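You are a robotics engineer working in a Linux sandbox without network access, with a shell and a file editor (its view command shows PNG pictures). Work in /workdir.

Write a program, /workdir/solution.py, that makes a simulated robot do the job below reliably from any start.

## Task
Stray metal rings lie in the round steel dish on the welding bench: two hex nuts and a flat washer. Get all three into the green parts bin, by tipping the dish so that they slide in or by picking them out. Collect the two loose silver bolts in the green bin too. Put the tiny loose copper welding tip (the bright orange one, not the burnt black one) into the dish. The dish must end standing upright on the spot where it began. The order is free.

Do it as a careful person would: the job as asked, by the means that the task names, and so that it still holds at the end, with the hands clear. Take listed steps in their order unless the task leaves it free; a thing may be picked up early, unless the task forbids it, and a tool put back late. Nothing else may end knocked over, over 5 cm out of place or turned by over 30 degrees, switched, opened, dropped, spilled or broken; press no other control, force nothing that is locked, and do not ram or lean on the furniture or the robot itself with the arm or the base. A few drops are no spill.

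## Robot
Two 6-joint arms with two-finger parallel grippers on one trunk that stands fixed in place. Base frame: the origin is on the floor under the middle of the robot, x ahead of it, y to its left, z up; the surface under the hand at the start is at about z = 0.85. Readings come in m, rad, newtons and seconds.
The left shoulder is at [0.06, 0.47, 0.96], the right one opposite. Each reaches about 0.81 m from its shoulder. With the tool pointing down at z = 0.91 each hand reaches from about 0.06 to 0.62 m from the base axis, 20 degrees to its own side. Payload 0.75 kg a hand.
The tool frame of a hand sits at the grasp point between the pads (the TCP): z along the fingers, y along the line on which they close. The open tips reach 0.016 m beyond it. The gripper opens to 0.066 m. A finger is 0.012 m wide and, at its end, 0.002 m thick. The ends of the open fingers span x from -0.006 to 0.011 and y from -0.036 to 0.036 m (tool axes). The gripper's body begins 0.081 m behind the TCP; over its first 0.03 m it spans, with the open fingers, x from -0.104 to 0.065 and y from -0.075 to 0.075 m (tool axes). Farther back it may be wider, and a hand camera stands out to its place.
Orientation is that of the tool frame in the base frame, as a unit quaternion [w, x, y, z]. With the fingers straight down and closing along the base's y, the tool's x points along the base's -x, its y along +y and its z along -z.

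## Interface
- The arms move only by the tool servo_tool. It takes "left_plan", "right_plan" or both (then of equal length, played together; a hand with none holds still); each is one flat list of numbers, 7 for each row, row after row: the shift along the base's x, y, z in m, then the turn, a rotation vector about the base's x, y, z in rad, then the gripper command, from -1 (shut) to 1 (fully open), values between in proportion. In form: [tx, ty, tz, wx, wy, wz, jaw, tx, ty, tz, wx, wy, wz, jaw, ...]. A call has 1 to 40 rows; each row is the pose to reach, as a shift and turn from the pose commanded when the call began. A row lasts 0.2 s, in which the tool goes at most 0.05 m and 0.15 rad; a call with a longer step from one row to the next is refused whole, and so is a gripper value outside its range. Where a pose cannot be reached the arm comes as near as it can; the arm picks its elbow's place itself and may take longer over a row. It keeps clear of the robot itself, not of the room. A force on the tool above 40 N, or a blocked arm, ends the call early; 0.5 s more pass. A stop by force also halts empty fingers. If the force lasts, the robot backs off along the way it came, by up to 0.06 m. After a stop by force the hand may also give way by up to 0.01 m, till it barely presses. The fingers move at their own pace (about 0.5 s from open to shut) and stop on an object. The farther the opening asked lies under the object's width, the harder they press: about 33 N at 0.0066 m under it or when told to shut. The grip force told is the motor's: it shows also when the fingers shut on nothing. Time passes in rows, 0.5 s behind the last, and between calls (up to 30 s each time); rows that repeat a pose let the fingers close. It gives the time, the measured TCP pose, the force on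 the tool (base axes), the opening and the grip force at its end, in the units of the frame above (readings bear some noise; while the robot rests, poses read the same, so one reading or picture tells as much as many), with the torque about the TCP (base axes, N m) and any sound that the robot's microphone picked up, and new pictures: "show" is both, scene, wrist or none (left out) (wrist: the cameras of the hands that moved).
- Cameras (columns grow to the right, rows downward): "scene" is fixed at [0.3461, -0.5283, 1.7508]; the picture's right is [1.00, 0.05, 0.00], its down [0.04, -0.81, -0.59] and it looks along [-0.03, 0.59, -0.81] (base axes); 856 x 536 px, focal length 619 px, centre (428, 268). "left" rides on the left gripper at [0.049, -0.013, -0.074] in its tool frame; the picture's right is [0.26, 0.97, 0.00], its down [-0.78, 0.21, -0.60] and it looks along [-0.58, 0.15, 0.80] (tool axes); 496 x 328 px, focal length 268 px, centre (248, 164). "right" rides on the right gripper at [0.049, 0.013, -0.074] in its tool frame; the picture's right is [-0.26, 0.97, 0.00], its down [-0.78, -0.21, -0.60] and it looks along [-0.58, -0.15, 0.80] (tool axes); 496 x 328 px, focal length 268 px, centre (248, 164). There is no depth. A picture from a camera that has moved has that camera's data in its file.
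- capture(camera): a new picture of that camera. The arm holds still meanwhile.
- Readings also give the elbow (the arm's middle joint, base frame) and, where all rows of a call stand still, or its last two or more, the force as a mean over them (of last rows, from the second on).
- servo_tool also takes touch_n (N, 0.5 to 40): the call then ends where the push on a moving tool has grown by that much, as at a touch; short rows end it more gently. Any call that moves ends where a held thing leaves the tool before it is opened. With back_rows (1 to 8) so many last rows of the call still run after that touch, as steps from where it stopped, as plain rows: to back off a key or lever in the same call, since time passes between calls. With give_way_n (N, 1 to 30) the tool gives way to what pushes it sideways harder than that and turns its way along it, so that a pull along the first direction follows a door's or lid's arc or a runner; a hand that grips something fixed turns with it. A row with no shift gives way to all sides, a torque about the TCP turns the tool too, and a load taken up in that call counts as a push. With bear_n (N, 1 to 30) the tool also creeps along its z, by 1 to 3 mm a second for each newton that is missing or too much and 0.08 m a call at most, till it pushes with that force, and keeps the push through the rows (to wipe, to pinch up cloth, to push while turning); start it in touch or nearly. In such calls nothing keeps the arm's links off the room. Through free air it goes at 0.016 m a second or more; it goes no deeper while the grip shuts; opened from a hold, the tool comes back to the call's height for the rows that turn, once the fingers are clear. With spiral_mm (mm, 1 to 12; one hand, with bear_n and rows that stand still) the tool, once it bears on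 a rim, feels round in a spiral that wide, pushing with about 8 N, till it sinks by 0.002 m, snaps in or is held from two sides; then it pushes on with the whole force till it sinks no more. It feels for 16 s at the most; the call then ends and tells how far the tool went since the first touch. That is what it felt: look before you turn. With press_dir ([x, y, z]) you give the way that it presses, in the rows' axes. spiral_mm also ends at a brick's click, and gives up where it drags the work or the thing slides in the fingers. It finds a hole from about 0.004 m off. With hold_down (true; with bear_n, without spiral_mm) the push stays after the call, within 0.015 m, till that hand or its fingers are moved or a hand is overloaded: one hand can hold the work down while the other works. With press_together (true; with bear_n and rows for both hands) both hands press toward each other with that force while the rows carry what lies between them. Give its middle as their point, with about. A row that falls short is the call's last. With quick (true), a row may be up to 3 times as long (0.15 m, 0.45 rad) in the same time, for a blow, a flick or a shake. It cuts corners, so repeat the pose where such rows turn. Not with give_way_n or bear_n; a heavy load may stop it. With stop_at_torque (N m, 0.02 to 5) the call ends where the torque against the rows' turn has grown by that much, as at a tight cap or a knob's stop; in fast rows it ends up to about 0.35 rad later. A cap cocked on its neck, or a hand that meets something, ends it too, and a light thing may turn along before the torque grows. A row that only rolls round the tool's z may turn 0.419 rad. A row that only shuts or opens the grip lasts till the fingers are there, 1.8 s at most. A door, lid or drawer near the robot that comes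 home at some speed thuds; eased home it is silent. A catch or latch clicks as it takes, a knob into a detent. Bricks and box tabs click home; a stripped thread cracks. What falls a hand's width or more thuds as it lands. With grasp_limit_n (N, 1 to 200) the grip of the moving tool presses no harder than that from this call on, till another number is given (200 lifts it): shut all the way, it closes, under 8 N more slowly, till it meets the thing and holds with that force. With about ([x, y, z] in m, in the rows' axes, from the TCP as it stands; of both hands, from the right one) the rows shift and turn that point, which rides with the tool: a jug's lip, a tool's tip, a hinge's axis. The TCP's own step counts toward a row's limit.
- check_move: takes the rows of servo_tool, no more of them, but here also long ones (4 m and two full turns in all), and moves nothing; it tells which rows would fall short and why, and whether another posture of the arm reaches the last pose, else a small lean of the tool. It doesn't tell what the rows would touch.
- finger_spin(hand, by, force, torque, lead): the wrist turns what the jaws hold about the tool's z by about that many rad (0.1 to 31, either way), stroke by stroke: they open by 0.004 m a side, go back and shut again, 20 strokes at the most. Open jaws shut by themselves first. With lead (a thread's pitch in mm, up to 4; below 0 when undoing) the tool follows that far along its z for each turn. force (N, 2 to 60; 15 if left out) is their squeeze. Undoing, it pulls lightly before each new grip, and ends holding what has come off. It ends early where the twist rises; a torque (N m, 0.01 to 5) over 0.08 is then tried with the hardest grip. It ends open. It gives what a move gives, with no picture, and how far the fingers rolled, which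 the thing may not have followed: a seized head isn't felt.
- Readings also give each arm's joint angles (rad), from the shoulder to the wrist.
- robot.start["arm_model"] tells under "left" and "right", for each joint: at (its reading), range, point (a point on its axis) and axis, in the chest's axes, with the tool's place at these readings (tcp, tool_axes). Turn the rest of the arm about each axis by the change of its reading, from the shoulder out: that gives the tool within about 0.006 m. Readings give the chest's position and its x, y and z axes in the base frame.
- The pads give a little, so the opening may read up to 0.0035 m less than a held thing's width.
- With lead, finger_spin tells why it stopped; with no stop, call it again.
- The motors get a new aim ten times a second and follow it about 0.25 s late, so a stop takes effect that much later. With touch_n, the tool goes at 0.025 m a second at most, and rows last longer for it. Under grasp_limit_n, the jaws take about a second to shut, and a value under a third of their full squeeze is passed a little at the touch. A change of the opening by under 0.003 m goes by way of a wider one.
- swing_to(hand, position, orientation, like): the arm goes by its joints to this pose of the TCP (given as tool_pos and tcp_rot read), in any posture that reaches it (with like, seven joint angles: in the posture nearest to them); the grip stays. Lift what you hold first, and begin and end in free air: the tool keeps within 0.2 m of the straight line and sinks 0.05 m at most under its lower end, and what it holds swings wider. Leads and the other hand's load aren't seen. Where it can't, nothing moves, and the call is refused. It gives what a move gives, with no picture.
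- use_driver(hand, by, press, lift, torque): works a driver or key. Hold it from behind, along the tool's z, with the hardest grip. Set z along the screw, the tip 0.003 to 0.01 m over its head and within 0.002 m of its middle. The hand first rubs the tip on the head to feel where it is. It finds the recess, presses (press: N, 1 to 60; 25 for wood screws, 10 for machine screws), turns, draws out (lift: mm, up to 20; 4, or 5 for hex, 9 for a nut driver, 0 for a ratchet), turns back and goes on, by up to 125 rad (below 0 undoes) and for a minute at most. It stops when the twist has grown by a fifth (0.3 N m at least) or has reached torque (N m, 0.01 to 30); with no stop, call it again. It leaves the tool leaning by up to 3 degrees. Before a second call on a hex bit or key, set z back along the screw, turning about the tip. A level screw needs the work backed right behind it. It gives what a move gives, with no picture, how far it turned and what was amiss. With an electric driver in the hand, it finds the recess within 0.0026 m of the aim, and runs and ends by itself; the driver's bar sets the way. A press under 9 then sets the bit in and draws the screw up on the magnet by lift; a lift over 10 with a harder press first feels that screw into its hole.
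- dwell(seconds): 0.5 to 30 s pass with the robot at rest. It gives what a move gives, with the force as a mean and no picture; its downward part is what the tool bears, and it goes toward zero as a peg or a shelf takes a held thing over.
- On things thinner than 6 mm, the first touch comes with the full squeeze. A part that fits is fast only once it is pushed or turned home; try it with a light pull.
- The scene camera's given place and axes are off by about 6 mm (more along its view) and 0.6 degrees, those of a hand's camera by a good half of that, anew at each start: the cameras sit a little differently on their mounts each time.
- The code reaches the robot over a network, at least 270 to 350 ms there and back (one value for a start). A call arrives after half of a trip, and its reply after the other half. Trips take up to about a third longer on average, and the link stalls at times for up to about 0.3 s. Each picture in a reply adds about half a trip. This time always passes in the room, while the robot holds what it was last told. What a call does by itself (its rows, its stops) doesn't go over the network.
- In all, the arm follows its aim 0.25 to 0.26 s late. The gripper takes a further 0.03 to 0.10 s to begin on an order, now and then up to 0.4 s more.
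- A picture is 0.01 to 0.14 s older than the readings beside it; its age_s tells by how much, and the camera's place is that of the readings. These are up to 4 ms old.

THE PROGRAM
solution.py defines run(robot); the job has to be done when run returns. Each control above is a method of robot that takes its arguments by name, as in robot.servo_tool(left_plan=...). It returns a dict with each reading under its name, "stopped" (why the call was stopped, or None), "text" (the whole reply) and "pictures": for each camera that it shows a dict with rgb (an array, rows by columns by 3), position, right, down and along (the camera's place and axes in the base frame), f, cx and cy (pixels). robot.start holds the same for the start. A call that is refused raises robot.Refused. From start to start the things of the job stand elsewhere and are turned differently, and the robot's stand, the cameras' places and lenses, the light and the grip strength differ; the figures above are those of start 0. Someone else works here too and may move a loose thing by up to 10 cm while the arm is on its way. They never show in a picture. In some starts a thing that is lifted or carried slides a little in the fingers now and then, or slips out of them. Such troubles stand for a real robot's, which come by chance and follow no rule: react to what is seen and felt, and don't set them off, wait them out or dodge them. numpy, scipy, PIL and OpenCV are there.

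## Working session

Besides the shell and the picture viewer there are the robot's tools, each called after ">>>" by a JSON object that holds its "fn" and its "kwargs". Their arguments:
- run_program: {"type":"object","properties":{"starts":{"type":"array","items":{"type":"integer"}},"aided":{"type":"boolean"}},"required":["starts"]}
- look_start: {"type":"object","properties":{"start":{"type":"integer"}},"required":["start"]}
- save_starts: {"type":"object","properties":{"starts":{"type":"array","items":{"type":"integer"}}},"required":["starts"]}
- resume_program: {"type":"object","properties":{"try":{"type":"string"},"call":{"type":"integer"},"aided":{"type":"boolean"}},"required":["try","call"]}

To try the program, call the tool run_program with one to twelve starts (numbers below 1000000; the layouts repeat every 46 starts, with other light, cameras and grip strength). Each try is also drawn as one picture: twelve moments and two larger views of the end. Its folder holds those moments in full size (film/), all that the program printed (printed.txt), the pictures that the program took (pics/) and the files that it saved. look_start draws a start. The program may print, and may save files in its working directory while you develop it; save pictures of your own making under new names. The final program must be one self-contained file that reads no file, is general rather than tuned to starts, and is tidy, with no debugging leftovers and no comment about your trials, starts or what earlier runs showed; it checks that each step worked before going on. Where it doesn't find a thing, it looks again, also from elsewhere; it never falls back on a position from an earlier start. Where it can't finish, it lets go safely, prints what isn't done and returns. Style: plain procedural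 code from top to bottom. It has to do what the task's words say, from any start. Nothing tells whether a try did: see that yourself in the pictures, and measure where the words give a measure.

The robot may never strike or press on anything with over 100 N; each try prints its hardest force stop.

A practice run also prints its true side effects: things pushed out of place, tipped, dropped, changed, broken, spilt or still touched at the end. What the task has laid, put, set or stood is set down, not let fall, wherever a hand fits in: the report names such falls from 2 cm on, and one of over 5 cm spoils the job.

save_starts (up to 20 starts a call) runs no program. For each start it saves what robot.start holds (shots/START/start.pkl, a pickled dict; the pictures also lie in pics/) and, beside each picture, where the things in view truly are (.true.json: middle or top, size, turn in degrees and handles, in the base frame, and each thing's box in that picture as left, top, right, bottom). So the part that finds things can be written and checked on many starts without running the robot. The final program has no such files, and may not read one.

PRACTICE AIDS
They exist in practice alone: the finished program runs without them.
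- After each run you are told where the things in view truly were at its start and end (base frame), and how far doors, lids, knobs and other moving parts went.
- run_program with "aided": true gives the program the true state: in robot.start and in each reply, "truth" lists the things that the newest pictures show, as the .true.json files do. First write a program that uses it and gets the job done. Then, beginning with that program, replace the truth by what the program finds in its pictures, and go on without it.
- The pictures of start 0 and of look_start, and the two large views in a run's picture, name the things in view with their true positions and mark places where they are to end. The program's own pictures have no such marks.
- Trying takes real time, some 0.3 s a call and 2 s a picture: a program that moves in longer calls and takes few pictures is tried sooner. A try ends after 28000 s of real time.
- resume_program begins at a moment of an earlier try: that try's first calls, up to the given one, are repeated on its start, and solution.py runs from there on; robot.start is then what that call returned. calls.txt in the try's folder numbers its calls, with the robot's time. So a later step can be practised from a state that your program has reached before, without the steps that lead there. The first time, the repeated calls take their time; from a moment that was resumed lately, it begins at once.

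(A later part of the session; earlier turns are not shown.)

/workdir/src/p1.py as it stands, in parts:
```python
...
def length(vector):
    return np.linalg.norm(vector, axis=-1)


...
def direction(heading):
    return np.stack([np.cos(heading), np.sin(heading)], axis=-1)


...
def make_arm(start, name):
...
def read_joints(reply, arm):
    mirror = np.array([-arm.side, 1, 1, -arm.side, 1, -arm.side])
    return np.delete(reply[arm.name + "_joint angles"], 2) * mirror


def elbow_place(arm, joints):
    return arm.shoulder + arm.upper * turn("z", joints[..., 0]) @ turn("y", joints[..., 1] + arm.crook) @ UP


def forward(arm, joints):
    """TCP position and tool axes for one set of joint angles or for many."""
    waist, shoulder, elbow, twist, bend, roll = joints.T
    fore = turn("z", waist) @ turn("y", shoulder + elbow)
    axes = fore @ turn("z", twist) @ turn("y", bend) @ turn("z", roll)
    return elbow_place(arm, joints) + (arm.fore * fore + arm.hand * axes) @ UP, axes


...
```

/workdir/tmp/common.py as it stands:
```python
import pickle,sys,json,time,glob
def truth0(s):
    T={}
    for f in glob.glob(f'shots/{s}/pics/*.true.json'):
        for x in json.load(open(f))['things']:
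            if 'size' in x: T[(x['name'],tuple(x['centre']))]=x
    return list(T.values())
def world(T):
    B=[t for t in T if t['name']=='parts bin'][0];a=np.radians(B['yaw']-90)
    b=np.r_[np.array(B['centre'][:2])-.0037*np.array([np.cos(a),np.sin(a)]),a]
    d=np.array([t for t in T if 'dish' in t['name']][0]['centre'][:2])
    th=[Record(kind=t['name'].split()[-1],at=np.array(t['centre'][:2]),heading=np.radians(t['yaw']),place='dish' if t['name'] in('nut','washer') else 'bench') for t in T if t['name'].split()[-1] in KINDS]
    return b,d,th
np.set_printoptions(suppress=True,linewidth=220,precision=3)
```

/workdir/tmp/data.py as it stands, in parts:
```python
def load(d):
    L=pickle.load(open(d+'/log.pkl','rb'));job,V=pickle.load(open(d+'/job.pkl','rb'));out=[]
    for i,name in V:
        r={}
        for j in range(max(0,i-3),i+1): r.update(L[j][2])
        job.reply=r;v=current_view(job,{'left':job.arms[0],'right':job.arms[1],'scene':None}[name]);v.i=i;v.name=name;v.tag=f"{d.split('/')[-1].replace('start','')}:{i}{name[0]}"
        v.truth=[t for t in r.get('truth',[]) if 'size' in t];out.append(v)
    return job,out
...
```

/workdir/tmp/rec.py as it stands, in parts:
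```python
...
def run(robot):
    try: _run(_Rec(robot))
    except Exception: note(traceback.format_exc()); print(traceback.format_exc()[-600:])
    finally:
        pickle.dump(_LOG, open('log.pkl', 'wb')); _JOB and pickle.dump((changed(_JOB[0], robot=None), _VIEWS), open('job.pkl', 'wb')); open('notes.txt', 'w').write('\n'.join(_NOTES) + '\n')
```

```bash
cd /workdir && cat tmp/track.py; python tmp/track.py runs/010_start14 bin; sed -n '/PLAN washer/,/PLAN nut/p' runs/010_start14/notes.txt | cut -c1-190 | head -75
```

```text
import pickle,numpy as np,sys
L=pickle.load(open(sys.argv[1]+'/log.pkl','rb'));seen=set()
for i,(n,k,r) in enumerate(L):
    for t in r.get('truth',[]):
        if sys.argv[2] in t['name'] and 'size' in t:
            v=str((t['centre'],t['yaw'],t['tilt']))
            if v not in seen: print(i,r.get('time'),v,r.get('left_tool_pos'),r.get('right_tool_pos'));seen.add(v)
0 0.0 ([0.386, 0.164, 0.912], -117.0, 0) [0.2807, 0.2164, 1.1625] [0.3006, -0.4701, 1.1578]
46 141.7 ([0.435, 0.222, 0.912], -118.0, 0) [0.3551, -0.0345, 0.9803] [0.2244, -0.4849, 1.0577]
62 167.8 ([0.438, 0.227, 0.912], -118.0, 0) [0.3538, 0.1462, 0.9029] [0.2229, -0.485, 1.0574]
67 175.0 ([0.439, 0.228, 0.912], -118.0, 0) [0.3541, 0.1472, 0.9036] [0.2227, -0.485, 1.0575]
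70 178.7 ([0.44, 0.227, 0.912], -118.0, 0) [0.3575, 0.1434, 0.8951] [0.2227, -0.485, 1.0576]
73 183.9 ([0.439, 0.227, 0.912], -118.0, 0) [0.3566, 0.141, 1.0174] [0.2226, -0.485, 1.0577]
[43] PLAN washer [ 0.376  -0.0435] left [-60.  -9.   0.] 0.0 0.038 0.01 bin [0.363  0.1566] [-116.   -9.   -0.] 0.0 0.01
[43] travel right [ 0.23 -0.47  1.06] top 0.91 t 127.8
[44]    move right 1 miss [ 0.2 -1.   0.1] lag [ -1. -15.   3.  -0.   1.  -2.] [0 0 1 1 1 1] [11.1, 1.3, 7.8] 0.066
[45] travel left [ 0.372 -0.037  0.94 ] top 0.985 t 136.8
[46]    move left 1 miss [ 2.3 -0.6 -1.7] lag [ -4.  -5. -18.  -4.  -0.  -5.] [0 1 0 0 0 0] [-14.2, 23.0, -4.8] 0.0381
[48]    move left 3 miss [-1.7  0.7 -1.1] lag [-4. -3. -9.  1. -1. -5.] [0 1 1 0 0 0] [1.6, -2.3, 5.4] 0.0381
[49] SEEN left dish None washer dish [ 0.382 -0.039] 0.96; nut dish [ 0.407 -0.079] 0.60
[50]    move left 2 miss [5.1 3.4 1. ] lag [ 3. -5. -1.  1. -9.  2.] [1 1 1 1 0 1] [0.6, -3.7, 5.7] 0.0381
[51] SEEN left dish None washer dish [ 0.382 -0.039] 0.86; nut dish [ 0.406 -0.078] 0.62
[52]    move left 2 miss [ 0.6  0.5 -1.2] lag [ -4.  -3. -11.  -3.  -0.  -5.] [0 1 1 0 0 0] [4.5, -3.1, 5.5] 0.0381
[53]    creep [-0.4 -0.2  5.2] 0.0 [1.5, -3.2, 6.1]
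[54]    creep [ 0.1 -1.   2.4] 0.0 [2.0, -3.0, 5.9]
[55]    creep [-0.4 -0.2 -1.9] 0.0 [3.1, -2.9, 6.5]
[56]    creep [-0.   0.  -1.9] 2.0 [-10.6, 18.3, 2.9]
[57]    creep [ 0.1 -0.2 -1.8] 4.0 [7.1, -12.7, 12.2]
[57] TOUCH 0.012 [ 0.1 -0.2 -1.8] 4.0 rot [-0.  -0.   0.1]
[58] GAP washer 0.0223
[58] travel left [0.362 0.155 0.901] top 1.015 t 159.2
[59]    move left 7 miss [  0.2  -2.5 -14.3] lag [ -2. -46.  -8.  -3.   5.  -3.] [0 0 0 0 1 0] [17.0, -27.5, 5.1] 0.0223
[60]    move left 1 miss [ 2.1 -0.7  6.1] lag [  3. -41.   3.  -9.  -4.   4.] [1 0 1 0 0 1] [13.4, -13.4, 4.0] 0.0223
[62]    move left 6 miss [-0.9  0.6 -0.6] lag [-0. -1. -2.  1. -3. -7.] [1 1 1 0 0 1] [0.1, -2.9, 6.4] 0.0223
[63]    move left 2 miss [ 2.3 -2.1  9.6] lag [-1. 17.  5.  0. -4.  6.] [0 1 1 0 0 1] [-2.5, 2.2, 17.8] 0.0223
[64]    creep [ 3.2 -2.4 19. ] 5.3 [9.7, -8.8, 24.7]
[65]    creep [ 4.1 -3.6 18.4] 10.7 [7.7, -8.5, 30.8]
[65] TOUCH 0 [ 4.1 -3.6 18.4] 10.7 rot [-2.6 -0.7  0. ]
[65] SETBACK the washer cannot be set down in the bin
[65] travel left [0.362 0.155 0.901] top 0.91 t 172.1
[66]    move left 2 miss [-0.6  1.4 -0.5] lag [ -3. -40. -13.   3.   4. -11.] [0 0 0 1 1 0] [0.6, -1.7, -7.8] 0.0223
[67]    move left 1 miss [-0.2  1.7 -9.2] lag [ -5.  -3. -15.   0.   6.  -7.] [0 1 0 1 1 0] [-9.9, 11.2, -1.0] 0.0223
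[69]    move left 1 miss [-2.   1.5 -1.4] lag [ -5. -37.  -5.   1.  -2.  -5.] [0 0 1 0 0 1] [13.1, -11.4, -1.8] 0.0223
[70]    move left 2 miss [ 2.6 -2.9 11.1] lag [ -2.  13.  10.  -4. -13.   4.] [0 1 1 0 0 1] [-0.2, 3.4, 18.6] 0.0223
[71]    creep [ 3.7 -4.5 19.9] 4.8 [10.1, -9.8, 25.2]
[72]    creep [ 4.  -5.  19.2] 10.1 [9.4, -8.7, 30.5]
[72] TOUCH 0 [ 4.  -5.  19.2] 10.1 rot [-2.7 -0.7  0.5]
[72] SETBACK the washer cannot be set down in the bin
[72] travel left [ 0.382 -0.041  0.911] top 1.015 t 181.2
[73]    move left 7 miss [-1.9 -0.5  0. ] lag [  2. -35. -17.  -0.   6.   1.] [0 0 0 1 1 0] [2.3, -1.4, -7.8] 0.0223
[74]    move left 1 miss [  1.9   1.1 -10.3] lag [ -3.   2. -29.   3.  13.  -5.] [0 1 0 1 1 0] [-14.2, 24.5, -8.4] 0.0223
[76]    move left 6 miss [ 2.2 -3.5  3. ] lag [ -3.  -3. -14.   2.  -6.  -7.] [0 1 0 1 0 0] [-9.6, 17.7, -0.7] 0.0223
[77]    move left 2 miss [ -2.3   3.6 -11. ] lag [ -3. -39. -16.   2.   3.  -5.] [0 0 1 1 0 0] [15.3, -24.9, 0.9] 0.0223
[77] TOUCH 0 [-2.3  3.6 -1. ] 0.0 rot [ 0.   1.3 -0.1]
[78] travel left [0.23 0.47 1.06] top 1.0 t 192.9
[79]    move left 7 miss [-0.9  1.3 -7.1] lag [ -3. -55.  -7.   2.  -2.  -2.] [0 0 0 1 1 0] [2.0, -2.7, -6.9] 0.0341
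[80]    move left 1 miss [ 0.2  0.8 13.3] lag [ -3. -15.   5.   1.   1. -10.] [1 0 1 1 1 0] [9.9, -2.4, 5.0] 0.066
[82]    !! capture None [('taken', '')]
[82] SEEN None dish [ 0.385  -0.0695] tip bench [0.537 0.031] 0.76; washer dish [ 0.383 -0.046] 0.68; nut dish [ 0.408 -0.086] 0.55; nut dish [ 0.361 -0.087] 0.54
[82] VIEW left [ 0.383  -0.0455] 0.2 0.12
[82] travel left [ 0.339 -0.003  0.954] top 1.0 t 201.1
[84]    move left 1 miss [-0.6  3.7 -4. ] lag [ -4.  -1. -14.   4.  -9.   4.] [0 1 0 1 0 1] [-4.4, 12.5, -1.4] 0.066
[86]    move left 3 miss [-2.5  2.  -2.3] lag [ -2.   3.  -7.   6.  -6. -11.] [0 1 1 1 0 0] [1.3, -1.1, 6.7] 0.066
[87] SEEN left dish [ 0.379  -0.0575] nut dish [ 0.406 -0.079] 0.68; nut dish [ 0.359 -0.08 ] 0.62; washer dish [ 0.381 -0.038] 0.41
[87] PLAN washer [ 0.3805 -0.038 ] left [100.   8.  -0.] 0.0 0.038 0.06 bin [0.4287 0.232 ] [-119.    1.   -1.] 0.002 0.02
[87] travel left [ 0.378 -0.026  0.94 ] top 0.91 t 219.4
[89]    move left 1 miss [-4.  -2.6 -4.4] lag [  4.  -3. -16.  -3.   4.  -7.] [1 1 0 0 1 0] [-10.1, 14.8, -2.7] 0.0381
[91] SEEN left dish None washer dish [ 0.381 -0.041] 0.85; nut dish [ 0.359 -0.081] 0.46
[92]    move left 2 miss [ 0.2 -0.6 -4.3] lag [  4.  -7. -13.  -0.   5.   2.] [1 1 1 0 0 1] [4.3, -7.1, 4.5] 0.0381
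[93] SEEN left dish None washer dish [ 0.382 -0.04 ] 0.92; nut dish [ 0.36  -0.081] 0.85
[94]    move left 2 miss [ 0.5 -0.3  1.5] lag [  2.  -4. -16.   9.   9.  -1.] [1 1 1 1 0 1] [2.7, -6.7, 6.1] 0.0381
[95]    creep [2.1 0.7 5.8] 0.0 [-11.4, 18.7, -1.6]
[96]    creep [1.8 1.8 1.8] 0.0 [4.8, -5.7, 4.7]
[97]    creep [-0.   0.1  1.8] 2.1 [-2.7, 6.7, 1.8]
[98]    creep [-0.5 -0.2 -0.5] 0.0 [-4.6, 7.7, 3.3]
[99]    creep [-0.  -0.9 -1.3] 1.2 [4.0, -7.3, 8.3]
[100]    creep [ 0.1 -1.  -1.6] 2.9 [11.4, -17.2, 14.6]
[100] TOUCH 0.012 [ 0.1 -1.  -1.6] 2.9 rot [ 0.5 -0.   0.2]
[101] GAP washer 0.0223
[101] travel left [0.428 0.23  0.902] top 1.015 t 250.6
[102]    move left 7 miss [  3.2  -1.3 -15.8] lag [  0. -52.  -0.   4.   0.  -4.] [1 0 0 1 1 1] [13.5, -22.4, 1.5] 0.0223
[104]    move left 1 miss [ 0.7 -0.1  9.5] lag [  2. -40.  -1.   0.  -1.  -1.] [1 0 1 1 0 1] [15.1, -11.1, 4.6] 0.022
[106]    move left 6 miss [0.7 1.1 1.2] lag [-1. -3.  1. -1. -4. -7.] [1 1 1 0 0 1] [0.1, -1.3, 5.7] 0.022
[107]    move left 2 miss [ 0.8  1.  -0.4] lag [ -4.  -3.   1.  -1.  -2. -11.] [1 1 1 0 0 0] [1.2, -0.9, 5.7] 0.022
[108]    creep [0.1 1.  4.4] 0.0 [2.1, 0.1, 6.1]
[109]    creep [-0.1  0.1  1.2] 0.0 [1.9, 0.1, 6.3]
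[110]    creep [-0.4 -0.8 -0.1] 0.0 [0.3, 0.6, 5.0]
[110] TOUCH 0 [-0.4 -0.8 -0.1] 0.0 rot [ 0.1 -0.1 -0.2]
```

```bash
cd /workdir && grep -E "PLAN|TOUCH|GAP|SETBACK|!!" runs/010_start0/notes.txt | cut -c1-170
```

```text
[5]    !! capture None [('taken', '')]
[6]    !! capture None [('taken', '')]
[43]    !! capture None [('taken', '')]
[46] PLAN washer [ 0.373  -0.1625] right [-94.  -0.   0.] 0.0 0.038 0.05 bench [0.3021 0.0821] [-172.   11.   -1.] 0.002 0.03
[57] TOUCH 0.012 [-0.4  0.7 -1. ] 3.2 rot [-0.2  0.  -0.5]
[58] GAP washer 0.0229
[66] TOUCH 0 [-0.1 -1.  -0.8] 0.0 rot [-0.3 -0.   0.3]
[72]    !! capture None [('taken', '')]
[75] PLAN washer [0.2944 0.0829] left [168.   0.   0.] 0.0 0.038 0.05 bin [0.5188 0.0632] [-21. -11.   0.] 0.002 0.02
[87] TOUCH 0.012 [ 0.6  0.4 -2.5] 3.5 rot [-0.2  0.1  0. ]
[88] GAP washer 0.0226
[96] TOUCH 0 [-1.3 -0.2 -0.6] 0.0 rot [-0.2  0.8  0.4]
[101]    !! capture None [('taken', '')]
[104] PLAN nut [ 0.351  -0.2015] right [-157.   -3.    0.] 0.0 0.033 0.07 bench [0.3028 0.0861] [ 65. -15.   1.] 0.002 0.02
[116] TOUCH 0.012 [-0.5 -0.  -1. ] 3.2 rot [-0.1 -0.1 -0.2]
[117] GAP nut 0.0152
[125] TOUCH 0 [-0.9 -1.4 -3.2] 0.0 rot [0.  0.4 0.2]
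[131]    !! capture None [('taken', '')]
[134] PLAN nut [0.2988 0.0892] left [168.   0.   0.] 0.0 0.033 0.05 bin [0.5143 0.0522] [-22. -12.   0.] 0.005 0.05
[146] TOUCH 0.012 [ 0.  -0.1 -3.1] 3.1 rot [-0.1  0.1  0.3]
[147] GAP nut 0.0155
[157] TOUCH 0 [ 1.   0.1 -2.1] 0.0 rot [-0.6  0.9 -0.2]
[162]    !! capture None [('taken', '')]
[165] PLAN nut [ 0.3975 -0.201 ] right [144.  -0.   0.] 0.0 0.033 0.05 bench [0.3    0.0761] [-180.    7.   -3.] 0.001 0.02
[176] TOUCH 0.012 [ 1.3 -0.8  0.6] 4.0 rot [ 0.2 -0.  -0.2]
[177] GAP nut 0.0152
[186] TOUCH 0 [ 0.1 -0.5 -1.9] 0.0 rot [-0.1 -0.1  0.4]
[192]    !! capture None [('taken', '')]
[195] PLAN nut [0.2917 0.077 ] left [166.   0.   0.] 0.0 0.033 0.04 bin [0.5133 0.1077] [-22.  -2.  -0.] 0.0 0.04
[207] TOUCH 0.012 [ 0.  -0.2 -3. ] 4.3 rot [ 0.1 -0.1 -0.2]
[208] GAP nut 0.0155
[217] TOUCH 0 [-0.1  1.4 -3. ] 0.0 rot [ 0.1  0.2 -0.3]
[222]    !! capture None [('taken', '')]
[225] PLAN bolt [0.4628 0.3189] left [145.   1.   0.] -0.001 0.038 0.05 bin [0.518  0.0677] [-16.  -7. -15.] 0.005 0.09
[238] TOUCH 0.012 [ 0.1  1.1 -2.5] 3.5 rot [ 0.  -0.1 -0.4]
[239] GAP bolt 0.0085
[240] SETBACK the bolt slipped out
[244]    !! capture None [('taken', '')]
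[247] PLAN bolt [0.4723 0.312 ] left [-42.  -9.   0.] -0.0 0.038 0.09 bin [0.4713 0.0609] [171.  -5.   8.] 0.003 0.08
[259] TOUCH 0.012 [-0.5 -0.4 -2.6] 3.6 rot [-0.1 -0.4 -0. ]
[260] GAP bolt 0.0085
[261]    !! servo_tool None [('heard', 'thud')]
[261] SETBACK the bolt slipped out
[265]    !! capture None [('taken', '')]
[269] PLAN bolt [0.4305 0.3964] left [112.   8.  -0.] -0.001 0.038 0.12 bin [0.4991 0.0756] [-26.  -1.  -9.] 0.005 0.09
[283] TOUCH 0.012 [ 0.1 -0.2 -1.7] 3.5 rot [0.3 0.1 0.4]
[284]    !! servo_tool stopped in row 1 (left hand): the force on the tool passed its limit at 40 N (the readings are from after the stop); the commanded pose is now the 
[285] GAP bolt 0.0085
[289] SETBACK the left arm is held back
[293] SETBACK the left arm is held back
[301] TOUCH 0 [-0.3 -0.2 -0.5] 0.0 rot [-0.2  0.2  0.6]
[306]    !! capture None [('taken', '')]
[309] PLAN bolt [0.4272 0.4012] left [-74. -13.   0.] -0.002 0.038 0.15 bin [0.5234 0.0719] [-18. -13.  -9.] 0.002 0.06
[322] TOUCH 0.012 [ 0.4  0.4 -1.8] 3.6 rot [ 0.   0.  -0.1]
[323]    !! servo_tool stopped in row 1 (left hand): the force on the tool passed its limit at 40 N (the readings are from after the stop); the commanded pose is now the 
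[324] GAP bolt 0.0085
[329] TOUCH 0 [-3.7  0.1 -3.9] 0.0 rot [-0.1  1.2 -0.5]
[334]    !! capture None [('taken', '')]
[337] PLAN bolt [0.3934 0.2979] left [74. -1.  0.] -0.0 0.038 0.05 bin [0.4912 0.0316] [-31. -10. -18.] 0.006 0.1
[349] TOUCH 0.012 [ 0.4  0.4 -2.5] 4.0 rot [ 0.2  0.1 -0.5]
[350] GAP bolt 0.0085
[358] TOUCH 0 [-0.3 -0.4 -0.3] 0.0 rot [-0.2  0.2 -0.2]
[363]    !! capture None [('taken', '')]
[371] PLAN tip [ 0.5748 -0.2371] right [-126.   -0.   -0.] -0.001 0.034 0.05 dish [ 0.3772 -0.1819] [11. -0.  0.] 0.0 0.0
[383] TOUCH 0.012 [ 0.2 -0.7  0.7] 6.2 rot [-0.3  0.  -0.3]
[384] GAP tip 0.0067
[394] TOUCH 0 [0.4 1.3 0.9] 4.7 rot [-0.4 -0.4  0.4]
[399]    !! capture None [('taken', '')]
[418]    !! capture None [('taken', '')]
```

```bash
cd /workdir && awk -F'[][]' '$2>=225 && $2<=241 || $2>=259 && $2<=261 || $2>=279 && $2<=301 || $2>=322 && $2<=329' runs/010_start0/notes.txt | cut -c1-160; python tmp/track.py runs/010_start0 bolt | awk '$1>=238 && $1<=266' | cut -c1-90
```

```text
[225] SEEN left dish None bolt bench [0.463 0.319] 0.89
[225] PLAN bolt [0.4628 0.3189] left [145.   1.   0.] -0.001 0.038 0.05 bin [0.518  0.0677] [-16.  -7. -15.] 0.005 0.09
[225] travel left [0.46  0.321 0.926] top 0.91 t 566.8
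[227]    move left 1 miss [-1.8 -1.1  0.3] lag [ -0.  -3. -13.   1.   3.  -7.] [0 1 0 1 1 0] [-14.0, 7.4, -2.7] 0.0381
[229] SEEN left dish None bolt bench [0.458 0.321] 0.88
[230]    move left 2 miss [ 0.3 -1.3  1.6] lag [ 2.  2. -2.  2. -1. -5.] [0 1 1 1 0 0] [2.6, -2.8, 6.8] 0.0381
[231] SEEN left dish None bolt bench [0.457 0.321] 0.82
[232]    move left 2 miss [-0.1 -1.  -1. ] lag [ 4. -2.  1.  3. -3. -2.] [0 1 1 1 0 0] [-1.7, -0.9, 4.8] 0.0381
[233]    creep [-0.1 -0.1  5.1] 0.0 [2.1, -1.8, 6.3]
[234]    creep [0.6 0.5 1.1] 0.0 [2.7, -2.2, 6.0]
[235]    creep [ 0.   0.8 -0.7] 0.0 [3.4, -1.5, 6.5]
[236]    creep [ 0.1  0.7 -2. ] 0.0 [0.3, 0.0, 8.7]
[237]    creep [ 0.6  0.9 -2. ] 2.0 [-0.7, 0.8, 11.7]
[238]    creep [ 0.1  1.1 -2.5] 3.5 [-0.4, 0.4, 14.2]
[238] TOUCH 0.012 [ 0.1  1.1 -2.5] 3.5 rot [ 0.  -0.1 -0.4]
[239] GAP bolt 0.0085
[239] travel left [0.52  0.07  0.905] top 0.97 t 593.9
[240]    move left 6 miss [  0.4   0.6 -10.4] lag [  2. -38. -13.   4.   2.  -3.] [0 0 0 1 1 0] [-0.8, -0.8, -9.7] 0.0
[240] SETBACK the bolt slipped out
[241] travel left [0.23 0.47 1.06] top 0.91 t 597.8
[259]    creep [-0.5 -0.4 -2.6] 3.6 [-1.2, -1.7, 15.0]
[259] TOUCH 0.012 [-0.5 -0.4 -2.6] 3.6 rot [-0.1 -0.4 -0. ]
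[260] GAP bolt 0.0085
[260] travel left [0.468 0.063 0.904] top 1.045 t 644.9
[261]    !! servo_tool None [('heard', 'thud')]
[261]    move left 9 miss [-1.2 -0.5  0.9] lag [  0. -38. -14.  -2.   6.   0.] [0 0 0 1 1 0] [-0.2, 0.3, -8.8] 0.0
[261] SETBACK the bolt slipped out
[279]    creep [-1.5 -1.   2.3] 0.0 [2.8, 0.2, 6.5]
[280]    creep [ 1.  -0.6  0.4] 0.0 [2.6, -0.4, 5.4]
[281]    creep [ 0.2 -0.3 -1.2] 0.0 [2.0, -0.6, 6.9]
[282]    creep [ 0.4 -0.3 -2. ] 1.3 [3.8, -0.7, 11.5]
[283]    creep [ 0.1 -0.2 -1.7] 3.5 [3.4, 0.1, 16.6]
[283] TOUCH 0.012 [ 0.1 -0.2 -1.7] 3.5 rot [0.3 0.1 0.4]
[284]    !! servo_tool stopped in row 1 (left hand): the force on the tool passed its limit at 40 N (the readings are from after the stop); the commanded pose i
[285] GAP bolt 0.0085
[285] travel left [0.502 0.076 0.906] top 1.045 t 708.2
[286]    move left 10 miss [ -1.9  -0.3 -12.3] lag [ -2. -35. -26.  -1.  -0. -11.] [0 0 0 1 1 0] [0.9, -1.0, -9.4] 0.0085
[287]    move left 1 miss [-1.2  0.6 -0.4] lag [  4.  23. -79. -19.  38.   0.] [0 1 0 0 1 1] [-9.3, 8.9, -3.4] 0.0085
[289]    move left 7 miss [ -3.9   1.1 -21.2] lag [-1. -9. -4. -1. -6.  5.] [1 1 1 0 0 1] [-13.1, 11.0, 0.8] 0.0085
[289] SETBACK the left arm is held back
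[289] travel left [0.502 0.076 0.906] top 0.94 t 719.8
[290]    move left 3 miss [-0.8 -2.   4.3] lag [  2. -54.   3.  -8.  -3.  -3.] [1 0 0 0 1 0] [24.5, -20.6, 2.3] 0.0085
[291]    move left 1 miss [ 1.3  2.2 -1.3] lag [  0. -57.   8.  -4. -11.  -3.] [0 0 1 1 0 1] [29.1, -24.4, 3.7] 0.0085
[293]    move left 2 miss [ -0.1   3.6 -21. ] lag [-4. -5. -8. -5.  2.  2.] [0 1 1 1 0 1] [0.1, 0.4, 4.6] 0.0085
[293] SETBACK the left arm is held back
[293] travel left [0.43  0.408 0.896] top 1.045 t 725.7
[294]    move left 9 miss [-0.7 -0.5  2.9] lag [  1. -47.  -6.  -2.   5.  -7.] [0 0 0 1 1 0] [24.4, -21.1, 7.5] 0.0085
[295]    move left 1 miss [-0.4  0.2  2.9] lag [  1. -37.   5.  -2.  -6.  -7.] [1 0 1 1 0 0] [16.4, -2.6, 5.9] 0.0085
[297]    move left 8 miss [-3.1  0.9 -9.8] lag [-0. -1.  1. -8. -8.  9.] [1 1 1 0 0 1] [2.3, 1.2, 6.7] 0.0085
[298]    move left 2 miss [ 0.9 -1.3 -0.1] lag [-1. -3.  3.  2. -5. -6.] [1 1 1 0 0 1] [1.2, 0.4, 4.7] 0.0085
[299]    creep [-0.5 -0.8  5.9] 0.0 [2.2, -1.2, 5.9]
[300]    creep [-1.  -0.3  2.1] 0.0 [0.0, -0.5, 4.9]
[301]    creep [-0.3 -0.2 -0.5] 0.0 [-1.5, -0.4, 5.0]
[301] TOUCH 0 [-0.3 -0.2 -0.5] 0.0 rot [-0.2  0.2  0.6]
[322]    creep [ 0.4  0.4 -1.8] 3.6 [1.5, 0.9, 18.8]
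[322] TOUCH 0.012 [ 0.4  0.4 -1.8] 3.6 rot [ 0.   0.  -0.1]
[323]    !! servo_tool stopped in row 1 (left hand): the force on the tool passed its limit at 40 N (the readings are from after the stop); the commanded pose i
[324] GAP bolt 0.0085
[324] travel left [0.525 0.073 0.904] top 0.985 t 795.0
[325]    move left 6 miss [ -2.9  -2.3 -12.2] lag [  1. -39. -24.   2.   1.  -5.] [0 0 0 1 1 0] [0.6, 0.4, -9.9] 0.0085
[326]    move left 1 miss [-1.4  1.3 -2.4] lag [ -5.  23. -78.  18.  36. -11.] [0 1 0 1 1 0] [-22.6, 18.6, -6.9] 0.0085
[328]    move left 5 miss [ -0.6   3.5 -19.6] lag [-3. -4. -3.  1. -5. -3.] [0 1 1 1 0 1] [4.0, -3.4, 5.4] 0.0085
[329]    move left 2 miss [ -3.7   0.1 -13.9] lag [ -2. -19. -20.   2.   7.  -5.] [0 1 1 0 0 0] [13.6, -12.1, 2.9] 0.0085
[329] TOUCH 0 [-3.7  0.1 -3.9] 0.0 rot [-0.1  1.2 -0.5]
239 593.9 ([0.459, 0.322, 0.859], -35.0, 3) [0.4542, 0.327, 0.8658] [0.224, -0.4769, 1.064
240 596.2 ([0.469, 0.31, 0.859], -43.0, 0) [0.4547, 0.3285, 0.9615] [0.224, -0.4769, 1.064
260 644.9 ([0.471, 0.312, 0.859], -43.0, 1) [0.4748, 0.3089, 0.8666] [0.224, -0.4769, 1.06
261 648.1 ([0.432, 0.401, 0.856], -61.0, 120) [0.4734, 0.3092, 1.0472] [0.224, -0.4769, 1.
262 649.7 ([0.432, 0.401, 0.856], -61.0, 119) [0.4733, 0.3091, 1.0484] [0.224, -0.4769, 1.
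```

```bash
cd /workdir && ls runs/010_start0; export OMP_NUM_THREADS=1 OPENBLAS_NUM_THREADS=1; cat > tmp/a.py <<'E'
exec(''.join(open(f).read() for f in('src/p1.py','tmp/common.py')))
import re
L=pickle.load(open('runs/010_start0/log.pkl','rb'))
for i in (239,240,261): print(i,[l for l in L[i][2]['text'].split('\n') if not l.startswith(('right','chest'))])
rows=[]
for d in sorted(glob.glob('runs/009*')+glob.glob('runs/010*')):
    L=pickle.load(open(d+'/log.pkl','rb'));arms={n:make_arm(L[0][2],n) for n in('left','right')}
    for l in open(d+'/notes.txt'):
        m=re.match(r'\[(\d+)\]\s+move (\w+) (\d+) miss \[(.*?)\] lag \[(.*?)\] \[(.*?)\]',l)
        if m:
            i=int(m[1]);a=arms[m[2]];q=read_joints(L[i][2],a);j=i-1
            while a.name+'_joint angles' not in L[j][2]: j-=1
            q0=read_joints(L[j][2],a)
            rows.append(dict(d=d,i=i,arm=a,n=int(m[3]),q=q,dq=q-q0,miss=np.fromstring(m[4],sep=' '),lag=np.fromstring(m[5],sep=' '),rising=np.fromstring(m[6],sep=' '),err=forward(a,q)[0]-L[i][2][a.name+'_tool_pos']))
pickle.dump(rows,open('tmp/lag.pkl','wb'))
print(len(rows),np.abs([r['err'] for r in rows]).max(0))
for r in sorted(rows,key=lambda r:r['q'][2]+r['lag'][2]/1e3)[:60:2]: print(round(r['q'][2]+r['lag'][2]/1e3,3),r['q'],r['lag'],r['miss'])
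E
python tmp/a.py
```

```text
calls.txt
film
film.png
job.pkl
log.pkl
notes.txt
pics
printed.txt
solution.py
239 ['time: 593.9', 'left_tool_pos: [0.4542, 0.327, 0.8658]', 'left_tcp_rot: [-0.011, 0.952, -0.307, -0.001]', 'left_wrist_force: [-5.4, 3.9, 10.7]', 'left_mean force: [-4.34, 3.35, 11.7]', 'left_moment: [0.06, -0.01, -0.05]', 'left_finger_gap: 0.0085', 'left_grip_force: 33.5', 'left_joint angles: [0.358, 0.363, 0.0, 1.745, -0.024, 1.035, 2.887]', 'left_elbow: [0.2119, 0.4129, 1.2189]', "left joints allow a turn about the tool's z of: [5.934, -0.175]"]
240 ['time: 596.2', 'left_tool_pos: [0.4547, 0.3285, 0.9615]', 'left_tcp_rot: [-0.012, 0.953, -0.303, -0.013]', 'left_wrist_force: [-0.8, -0.8, -9.7]', 'left_moment: [-0.17, -0.35, 0.05]', 'left_finger_gap: 0.0', 'left_grip_force: 25.4', 'left_joint angles: [0.356, 0.257, 0.0, 1.562, -0.023, 1.349, 2.885]', 'left_elbow: [0.1861, 0.423, 1.2351]', "left joints allow a turn about the tool's z of: [5.934, -0.175]"]
261 ['time: 648.1', 'left_tool_pos: [0.4734, 0.3092, 1.0472]', 'left_tcp_rot: [0.076, 0.368, 0.927, -0.015]', 'left_wrist_force: [-0.2, 0.3, -8.8]', 'left_moment: [-0.21, -0.31, -0.05]', 'left_finger_gap: 0.0', 'left_grip_force: 25.7', 'left_joint angles: [0.356, 0.183, 0.0, 1.386, 0.033, 1.422, -0.401]', 'left_elbow: [0.166, 0.4299, 1.2439]', "left joints allow a turn about the tool's z of: [2.618, -3.316]", 'heard: thud']
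1109 [0.001 0.001 0.001]
0.596 [-0.682  0.871  0.593 -0.159  1.676 -0.253] [  2. -54.   3.  -8.  -3.  -3.] [-0.8 -2.   4.3]
0.606 [-0.723  0.749  0.611  0.051  1.588 -0.353] [  0. -53.  -5.  -1.  -4.   0.] [ 1.1 -0.6  3.1]
0.606 [-0.698  0.782  0.627  0.086  1.518 -1.347] [ -1. -47. -21.  -3.   9.   4.] [ 2.1 -1.6  7.1]
0.609 [-0.848  0.752  0.618  0.042  1.637 -1.395] [ -1. -52.  -9.   3.   6.   2.] [ 1.9 -1.9 -9.9]
0.611 [-1.056  0.96   0.639 -0.002  1.164 -0.094] [  2.   4. -28.  -0.   2.   3.] [-0.1 -1.6  4.1]
0.611 [-0.525  0.991  0.618 -0.368  1.21  -2.044] [  1.  -8.  -7.  -7. -10.  11.] [ 4.2 -4.1 12.2]
0.613 [-0.686  0.78   0.63  -0.148  1.564  2.267] [ -2. -44. -17.  -3.  15.  -7.] [  1.7  -4.8 -11.8]
0.614 [-0.883  0.74   0.635 -0.101  1.66   1.62 ] [  2.  -3. -21.  -4.   5.  -2.] [ 2.9  3.8 -1.7]
0.615 [ 0.623  0.574  0.625  0.456  1.513 -2.873] [ -2.  -9. -10.   4.  -0.  -5.] [ 0.7 -0.3  0.7]
0.616 [ 0.321  0.866  0.632 -0.103  1.368  0.068] [  1. -49. -16.  -3.  10.   2.] [2.3 2.3 0.6]
0.616 [-0.681  0.759  0.6   -0.005  1.724 -1.358] [  4. -23.  16.  -5.  -8.   0.] [ 0.4 -3.8 -0.5]
0.616 [-0.712  0.857  0.635 -0.244  1.459 -0.164] [ -0. -51. -19.   2.   7.  -8.] [ 0.1 -0.1 -8.8]
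0.617 [-1.026  0.915  0.621 -0.208  1.367  0.483] [  0. -11.  -4.   1. -15.   2.] [-1.9 -1.7  1.3]
0.618 [-0.37   0.536  0.642 -0.433  1.581  2.859] [  1.   3. -24.  -6.   6.  -1.] [-0.4  1.4  1.9]
0.619 [-0.845  0.705  0.642  0.042  1.649 -1.391] [ -2.  -2. -23.   2.   8.  -4.] [ 0.1  0.5 -3.2]
0.62 [ 0.888  0.726  0.642 -0.112  1.463  0.347] [  4.  -5. -22.  -5.   5.   3.] [ 1.8  0.5 -0.3]
0.62 [-1.077  0.848  0.614 -0.145  1.438 -0.525] [ -2. -54.   6.  -1.  -1.  -1.] [ 0.1 -2.5 10.5]
0.621 [-1.044  0.841  0.634 -0.024  1.475 -0.031] [ -3. -42. -13.   1.  -3.  -6.] [ 1.9 -0.2  4.3]
0.622 [-1.045  0.763  0.63  -0.033  1.578  0.051] [ -6. -13.  -8.   2.   0.  -2.] [ 0.6 -1.9 -3.5]
0.622 [-0.696  0.956  0.63   0.087  1.372 -1.358] [ -1. -52.  -8.  -0.  -3.   7.] [ 5.9 -5.2  8.6]
0.622 [-0.778  0.84   0.635  0.108  1.496 -0.375] [  2. -45. -13.  -1.  10.  -1.] [ 2.5 -2.4 -1.5]
0.623 [-0.752  0.719  0.642  0.094  1.62  -0.361] [  4.  -4. -19.  -0.   4.  -6.] [ 1.4  2.7 -1. ]
0.624 [-1.044  0.848  0.648 -0.023  1.475  0.052] [  2. -44. -24.  -4.  12.  -1.] [ 2.2  0.5 -4.7]
0.625 [-0.731  0.815  0.642  0.003  1.63   1.792] [  0. -42. -17.  -0.  10.  -3.] [ 0.8 -1.5  5.2]
0.625 [-1.037  0.855  0.637 -0.089  1.389  0.042] [  1. -12. -12.  -2.   3.   2.] [-1.6 -3.7 -3. ]
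0.626 [0.897 0.49  0.653 0.168 1.745 0.904] [  3.  -1. -27.   2.  11.   8.] [ 0.1 -0.1 -1.4]
0.626 [-1.03   0.764  0.634 -0.023  1.595 -0.007] [ -2. -46.  -8.  -3.   5.  -3.] [  0.2  -2.5 -14.3]
0.627 [-1.297  0.756  0.621  0.513  1.855  1.609] [ -5. -53.   6.   8.  -2.  -0.] [  0.8  -1.5 -18.9]
0.627 [-1.03   0.901  0.642 -0.101  1.349  0.077] [  2. -46. -15.   0.  10.  -1.] [  0.6   0.2 -13.2]
0.628 [-1.147  0.881  0.637  0.072  1.028 -0.017] [  2. -53.  -9.  -5.   1.  -0.] [ 1.5 -1.5 -9.5]
```

```bash
cd /workdir && export OMP_NUM_THREADS=1 OPENBLAS_NUM_THREADS=1; cat > tmp/a.py <<'E'
exec(''.join(open(f).read() for f in('src/p1.py','tmp/common.py')))
rows=pickle.load(open('tmp/lag.pkl','rb'));a=rows[0]['arm'];print(a.upper,a.fore,a.hand,a.crook)
for r in rows:
    if abs(r['lag'][2]+8)>38 or abs(r['lag'][4])>25: print(r['d'][5:],r['i'],r['n'],round(r['q'][2]+r['lag'][2]/1e3,3),r['q'],r['dq'].round(2),r['lag'],r['miss'])
R=[r for r in rows if abs(r['lag'][2]+8)<38 and abs(r['lag'][4])<25 and forward(r['arm'],r['q'])[0][2]>.895]
def feats(r):
    a,q=r['arm'],r['q'];p,A=forward(a,q);e=elbow_place(a,q);w=p-a.hand*A[:,2];h=p-.12*A[:,2];u=np.r_[direction(q[0]),0]
    return (e-a.shoulder)@u,(h-a.shoulder)@u,(h-e)@u,(h-w)@u
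F=np.array([feats(r) for r in R]);Lg=np.array([r['lag'] for r in R]);D=np.array([r['dq'] for r in R]);Ri=np.array([r['rising'] for r in R]);run=np.array([r['d'][5:]+r['arm'].name[0] for r in R]);N=np.array([r['n'] for r in R])
for j,cols in enumerate(([1],[1],[2],[3],[3],[3])):
    for s in(0,1):
        m=(Ri[:,j]==s)&(D[:,j]*(2*s-1)>.02);X=np.c_[np.ones(m.sum()),F[m][:,cols]];c=np.linalg.lstsq(X,Lg[m,j],rcond=None)[0];e=Lg[m,j]-X@c
        big=np.abs(D[m,j])>.25
        print(j,s,m.sum(),'mean',Lg[m,j].mean().round(1),'sd',Lg[m,j].std().round(1),'fit',c.round(1),'res',e.std().round(1),np.percentile(e,[1,10,50,90,99]).round(),'big',e[big].mean().round(1),e[big].std().round(1),'small',e[~big].std().round(1),[round(e[run[m]==k].mean()) for k in np.unique(run) if (run[m]==k).any()] if j in(1,2) else '')
E
python tmp/a.py
```

```text
0.3058771321952656 0.299984549602142 0.19971627374853557 0.19594962925715415
009_start0 220 1 0.639 [-0.724  0.719  0.695  0.044  1.532 -0.337] [ 0.17  0.57 -0.83  0.01  0.06 -0.59] [  1.  13. -56.   2.  22.  -6.] [-2.2  0.8 -5.7]
009_start22 79 1 2.148 [-0.007 -0.646  2.093 -0.051  1.702 -0.093] [-0.74 -1.33  1.47  0.14 -0.05 -2.29] [ 33. -25.  55. -20. -63.  31.] [-7.1 -1.1 13.8]
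009_start22 188 1 0.697 [-0.482  0.855  0.775 -0.382  1.201 -1.998] [ 0.  0.  0.  0. -0. -0.] [  5.  14. -78.   1.  46. -25.] [ 4.4  3.  -0.6]
009_start26 24 1 0.629 [0.833 0.546 0.695 0.232 1.377 1.7  ] [ 0.84  1.21 -1.44  0.24 -0.26  1.7 ] [  3.  17. -66.   2.  27.   8.] [-1.3 -2.3 -4.2]
010_start0 287 1 0.616 [-0.691  0.667  0.695 -0.117  1.716 -0.253] [-0.57  0.65 -0.95 -0.02  0.25  1.79] [  4.  23. -79. -19.  38.   0.] [-1.2  0.6 -0.4]
010_start0 326 1 0.618 [-0.689  0.754  0.696 -0.058  1.435 -0.382] [-0.59  0.7  -1.11  0.14  0.19 -1.66] [ -5.  23. -78.  18.  36. -11.] [-1.4  1.3 -2.4]
010_start7 67 1 2.128 [ 0.005 -0.668  2.157 -0.08   1.623  0.023] [ 1.03 -1.54  1.52 -0.    0.2  -0.02] [  8.  -9. -29.  -0.  30.   1.] [-3.7 -1.  -4.7]
0 0 167 mean -3.7 sd 4.4 fit [-6.2  6.8] res 4.3 [-14.  -4.  -0.   5.  11.] big -0.2 4.6 small 3.3 
0 1 209 mean 3.2 sd 5.1 fit [ 5.1 -4.9] res 5.1 [-13.  -5.  -0.   5.  14.] big 0.3 5.8 small 2.5 
1 0 356 mean -33.4 sd 14.4 fit [ -3.3 -82.9] res 4.6 [-13.  -5.   0.   5.  10.] big -0.1 4.3 small 4.9 [-2, 0, 1, -1, 2, 1, -1, 1, 0, 0, 1, 0, -1, -2, 0, 0, 1, -1]
1 1 292 mean -5.0 sd 5.9 fit [  8.5 -27.4] res 5.4 [-16.  -6.   0.   7.  13.] big 0.2 6.3 small 4.3 [0, -3, 1, -1, 2, 1, 0, -1, -1, -2, -2, 2, 1, -3, 2, 1, 2, 1]
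2 0 347 mean -12.6 sd 10.5 fit [-44.5 105.7] res 10.3 [-25. -13.   0.  12.  29.] big -1.4 10.6 small 9.7 [0, 7, -3, -2, -8, 1, 0, -1, 2, 3, 2, -2, 0, 7, -1, -4, -5, -3]
2 1 322 mean -0.0 sd 6.4 fit [ 11.4 -37.7] res 6.3 [-20.  -7.   1.   6.  15.] big 0.5 4.8 small 7.6 [2, 2, -1, 1, -1, -3, 0, 0, 3, 2, 2, -1, 0, 2, -2, 1, -2, 3]
3 0 140 mean -2.8 sd 3.3 fit [-2.9  2.2] res 3.3 [-9. -3.  0.  4.  5.] big -3.1 3.8 small 2.7 
3 1 145 mean 1.7 sd 4.3 fit [ 1.8 -2.6] res 4.3 [-12.  -4.   0.   4.   7.] big 1.4 6.9 small 3.1 
4 0 327 mean -4.0 sd 5.4 fit [ -3.3 -47.3] res 5.4 [-13.  -6.  -0.   7.  13.] big -0.4 5.2 small 5.5 
4 1 355 mean 2.7 sd 5.7 fit [  3.1 -71.5] res 5.6 [-15.  -6.  -0.   7.  15.] big 0.1 5.2 small 5.8 
5 0 232 mean -3.5 sd 4.8 fit [-3.7 17.5] res 4.8 [-14.  -5.  -0.   6.  12.] big -0.9 4.4 small 5.1 
5 1 234 mean 2.8 sd 5.7 fit [ 2.5 34.5] res 5.6 [-13.  -6.  -0.   6.  18.] big 1.1 6.3 small 4.1 
```

```bash
cd /workdir && export OMP_NUM_THREADS=1 OPENBLAS_NUM_THREADS=1; sed -i '/^for r in rows:/,+1d; /^for j,cols/,$d' tmp/a.py; cat >> tmp/a.py <<'E'
Q=np.array([r['q'] for r in R])
for s in (0,1):
  for lo,hi in((.004,.02),(.02,.06),(.06,.25),(.25,3)):
    for s1 in(0,1):
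        m=(Ri[:,2]==s)&(D[:,2]*(2*s-1)>lo)&(D[:,2]*(2*s-1)<hi)&(Ri[:,1]==s1)
        if m.sum()>3: print('elbow',s,lo,hi,'sh',s1,m.sum(),np.percentile(Lg[m,2],[5,25,50,75,95]).round())
for s in (0,1):
  for lo,hi in((0,.7),(.7,1),(1,1.5),(1.5,2),(2,3)):
        m=(Ri[:,2]==s)&(D[:,2]*(2*s-1)>.02)&(Q[:,2]>lo)&(Q[:,2]<hi)
        if m.sum()>3: print('elbow',s,'q',lo,hi,m.sum(),np.percentile(Lg[m,2],[5,25,50,75,95]).round())
E
python tmp/a.py
```

```text
0.3058771321952656 0.299984549602142 0.19971627374853557 0.19594962925715415
elbow 0 0.004 0.02 sh 0 14 [-21. -13. -12.  -8.  -2.]
elbow 0 0.004 0.02 sh 1 11 [-32. -18. -14.  -8.   4.]
elbow 0 0.02 0.06 sh 0 46 [-22. -16. -12.  -6.   9.]
elbow 0 0.02 0.06 sh 1 27 [-28. -16. -10.  -6.  -1.]
elbow 0 0.06 0.25 sh 0 57 [-24. -15. -12.  -4.   6.]
elbow 0 0.06 0.25 sh 1 24 [-18. -16. -12. -10.  -3.]
elbow 0 0.25 3 sh 0 38 [-26. -19. -15. -10.   1.]
elbow 0 0.25 3 sh 1 155 [-31. -21. -14.  -9.   6.]
elbow 1 0.004 0.02 sh 0 5 [-7. -7. -5. -4.  2.]
elbow 1 0.004 0.02 sh 1 10 [-13.  -8.  -2.   2.   7.]
elbow 1 0.02 0.06 sh 0 19 [-23. -12.  -4.   2.   8.]
elbow 1 0.02 0.06 sh 1 38 [-20.  -7.   0.   5.   8.]
elbow 1 0.06 0.25 sh 0 50 [-7. -2.  0.  4. 12.]
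elbow 1 0.06 0.25 sh 1 47 [-7. -4.  1.  4.  7.]
elbow 1 0.25 3 sh 0 153 [-8. -2.  1.  4.  7.]
elbow 1 0.25 3 sh 1 15 [-5.  0.  2.  4.  9.]
elbow 0 q 0 0.7 143 [-30. -19. -10.  -2.  13.]
elbow 0 q 0.7 1 49 [-30. -24. -16.  -9.   1.]
elbow 0 q 1 1.5 82 [-27. -18. -15. -11.  -3.]
elbow 0 q 1.5 2 61 [-22. -16. -13. -11.  -7.]
elbow 0 q 2 3 12 [-22. -18. -13. -11. -10.]
elbow 1 q 0 0.7 25 [-27. -18.  -8.  -1.  10.]
elbow 1 q 0.7 1 36 [-12.  -5.  -1.   7.  16.]
elbow 1 q 1 1.5 53 [-7. -2.  0.  4.  7.]
elbow 1 q 1.5 2 70 [-5. -1.  2.  5.  7.]
elbow 1 q 2 3 138 [-8. -1.  1.  3.  6.]
```

```bash
cd /workdir && export OMP_NUM_THREADS=1 OPENBLAS_NUM_THREADS=1; cat > tmp/hold.py <<'E'
exec(''.join(open(f).read() for f in('src/p1.py','tmp/common.py')))
for d in sorted(sum((glob.glob(a) for a in sys.argv[2:]),[])):
    L=pickle.load(open(d+'/log.pkl','rb'));job,_=pickle.load(open(d+'/job.pkl','rb'))
    for a in job.arms:
        line=[]
        for i,(n,k,r) in enumerate(L):
            if a.name+'_grip_force' not in r: continue
            if r[a.name+'_grip_force']>15:
                p,A=forward(a,read_joints(r,a)+a.offset);T=[t for t in r.get('truth',[]) if 'size' in t and sys.argv[1] in t['name']]
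                t=min(T,key=lambda t:length(t['centre']-p)) if T else None
                if t and length(t['centre']-p)<.04: line.append(f"{i if not line else ''}{((t['centre']-p)@A*1e3).round().astype(int).tolist()}t{t['tilt']}g{r[a.name+'_finger_gap']*1e3:.1f}".replace(' ',''))
                elif line: line.append(f"LOST g{r[a.name+'_finger_gap']*1e3:.1f} f{r[a.name+'_grip_force']}")
            elif line: print(d[5:],a.name[0],' '.join(line[:5]+line[5:][-1:]));line=[]
E
python tmp/hold.py bolt 'runs/009*' 'runs/010*'
```

```text
009_start0 l 261[3,-6,6]t3g8.5 [3,-7,6]t4g8.1 [-2,2,5]t10g8.1 [-2,1,5]t10g8.1 [-2,3,5]t10g8.1 [-2,3,5]t10g8.1
009_start0 l 281[3,-6,6]t9g8.5 [3,-6,7]t7g8.1 [5,-6,7]t7g8.1 [6,-5,5]t7g8.1 [5,-6,4]t7g8.1 [5,-7,6]t7g8.1
009_start2 l 139[3,-4,4]t5g8.3 [4,-2,4]t6g8.3 [-5,0,4]t12g8.3 [-5,0,4]t12g8.3 [-4,0,4]t12g8.3 [-3,0,4]t12g8.3
009_start2 l 160[4,-2,4]t1g8.6 [4,-4,4]t1g8.3 [10,-1,4]t8g8.3 [11,-1,4]t8g8.3 [11,-2,4]t8g8.3 [10,-2,3]t8g8.3
009_start22 l 184[8,-2,10]t5g8.4 LOST g0.0 f24.4
009_start22 l 198[2,-1,7]t0g8.4 [2,0,8]t2g8.4 [-1,-3,9]t32g8.3 [-4,-1,9]t2g8.3 [-4,-1,10]t1g8.3 [-4,-1,12]t2g8.3
009_start22 l 219[4,-2,8]t3g8.4 [4,-2,7]t3g8.4 [2,-3,8]t24g8.4 [3,-4,9]t24g8.4 [2,-3,8]t23g8.4 [3,-2,9]t24g8.4
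009_start22 r 242[3,-3,5]t2g8.4 [4,-3,5]t1g8.4 [1,0,4]t21g8.4 [0,1,4]t22g8.4 [1,1,4]t21g8.4 [2,1,3]t21g8.4
009_start22 r 262[2,-1,4]t1g8.3 [3,-1,6]t6g8.4 [1,-1,4]t26g8.4 [1,-1,4]t26g8.4 [0,-1,4]t27g8.4 [1,-1,5]t27g8.4
009_start26 l 235[3,-2,5]t2g8.4 [3,-2,5]t1g8.4 [-6,1,5]t4g8.4 [-7,0,5]t4g8.4 [-7,2,4]t4g8.4 [-6,1,5]t4g8.4
009_start26 l 255[4,-6,5]t1g8.4 [5,-5,5]t1g8.4 [11,-1,5]t2g8.4 [10,-2,5]t2g8.4 [11,-2,5]t3g8.4 [12,-2,5]t3g8.4
009_start7 l 199[5,-8,6]t0g8.5 [7,-8,8]t0g8.5 [10,-6,7]t8g8.5 [11,-6,7]t8g8.5 [10,-7,7]t7g8.5 [9,-7,8]t8g8.5
009_start7 l 219[2,1,5]t2g8.5 [2,1,5]t1g8.5 [-1,-6,4]t2g8.5 [-1,-6,3]t2g8.5 [-2,-6,4]t2g8.5 [-3,-6,4]t2g8.5
010_start0 l 239[3,2,5]t3g8.5 LOST g0.0 f25.4
010_start0 l 260[9,-2,5]t1g8.5 LOST g0.0 f25.7
010_start0 l 285[6,1,9]t120g8.5 [5,2,8]t122g8.5 [12,-2,8]t117g8.5 [12,-3,8]t116g8.5 [11,-4,8]t117g8.5 [6,0,10]t134g8.5
010_start0 l 324[7,-1,8]t120g8.5 [7,-2,8]t122g8.5 [11,1,6]t130g8.5 [10,2,6]t130g8.5 [10,1,6]t128g8.5 [9,0,6]t129g8.5
010_start0 l 350[7,4,5]t1g8.5 [7,5,4]t1g8.5 [12,-1,4]t24g8.1 [11,-1,4]t24g8.1 [11,-1,5]t24g8.1 [10,-3,4]t24g8.1
010_start14 l 193[2,5,6]t2g8.4 [2,4,6]t2g8.4 [-5,0,5]t2g8.4 [-6,0,5]t2g8.4 [-5,0,6]t2g8.4 [-6,0,6]t2g8.4
010_start14 l 224[11,-11,9]t0g8.4 [12,-11,11]t5g8.4 [-5,-2,8]t16g8.4 [-5,-2,8]t16g8.4 [-5,0,8]t16g8.4 [-5,0,8]t16g8.4
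010_start7 l 209[14,1,5]t0g8.3 [15,2,5]t1g8.3 [11,-5,2]t13g8.5 [12,-5,2]t12g8.5 [11,-7,1]t11g8.5 [11,-7,2]t11g8.5
010_start7 l 236[9,-10,12]t3g8.5 [10,-10,12]t2g8.5 [17,-7,12]t7g8.5 [16,-7,11]t7g8.5 [17,-7,12]t7g8.5 [17,-8,10]t6g8.5
```

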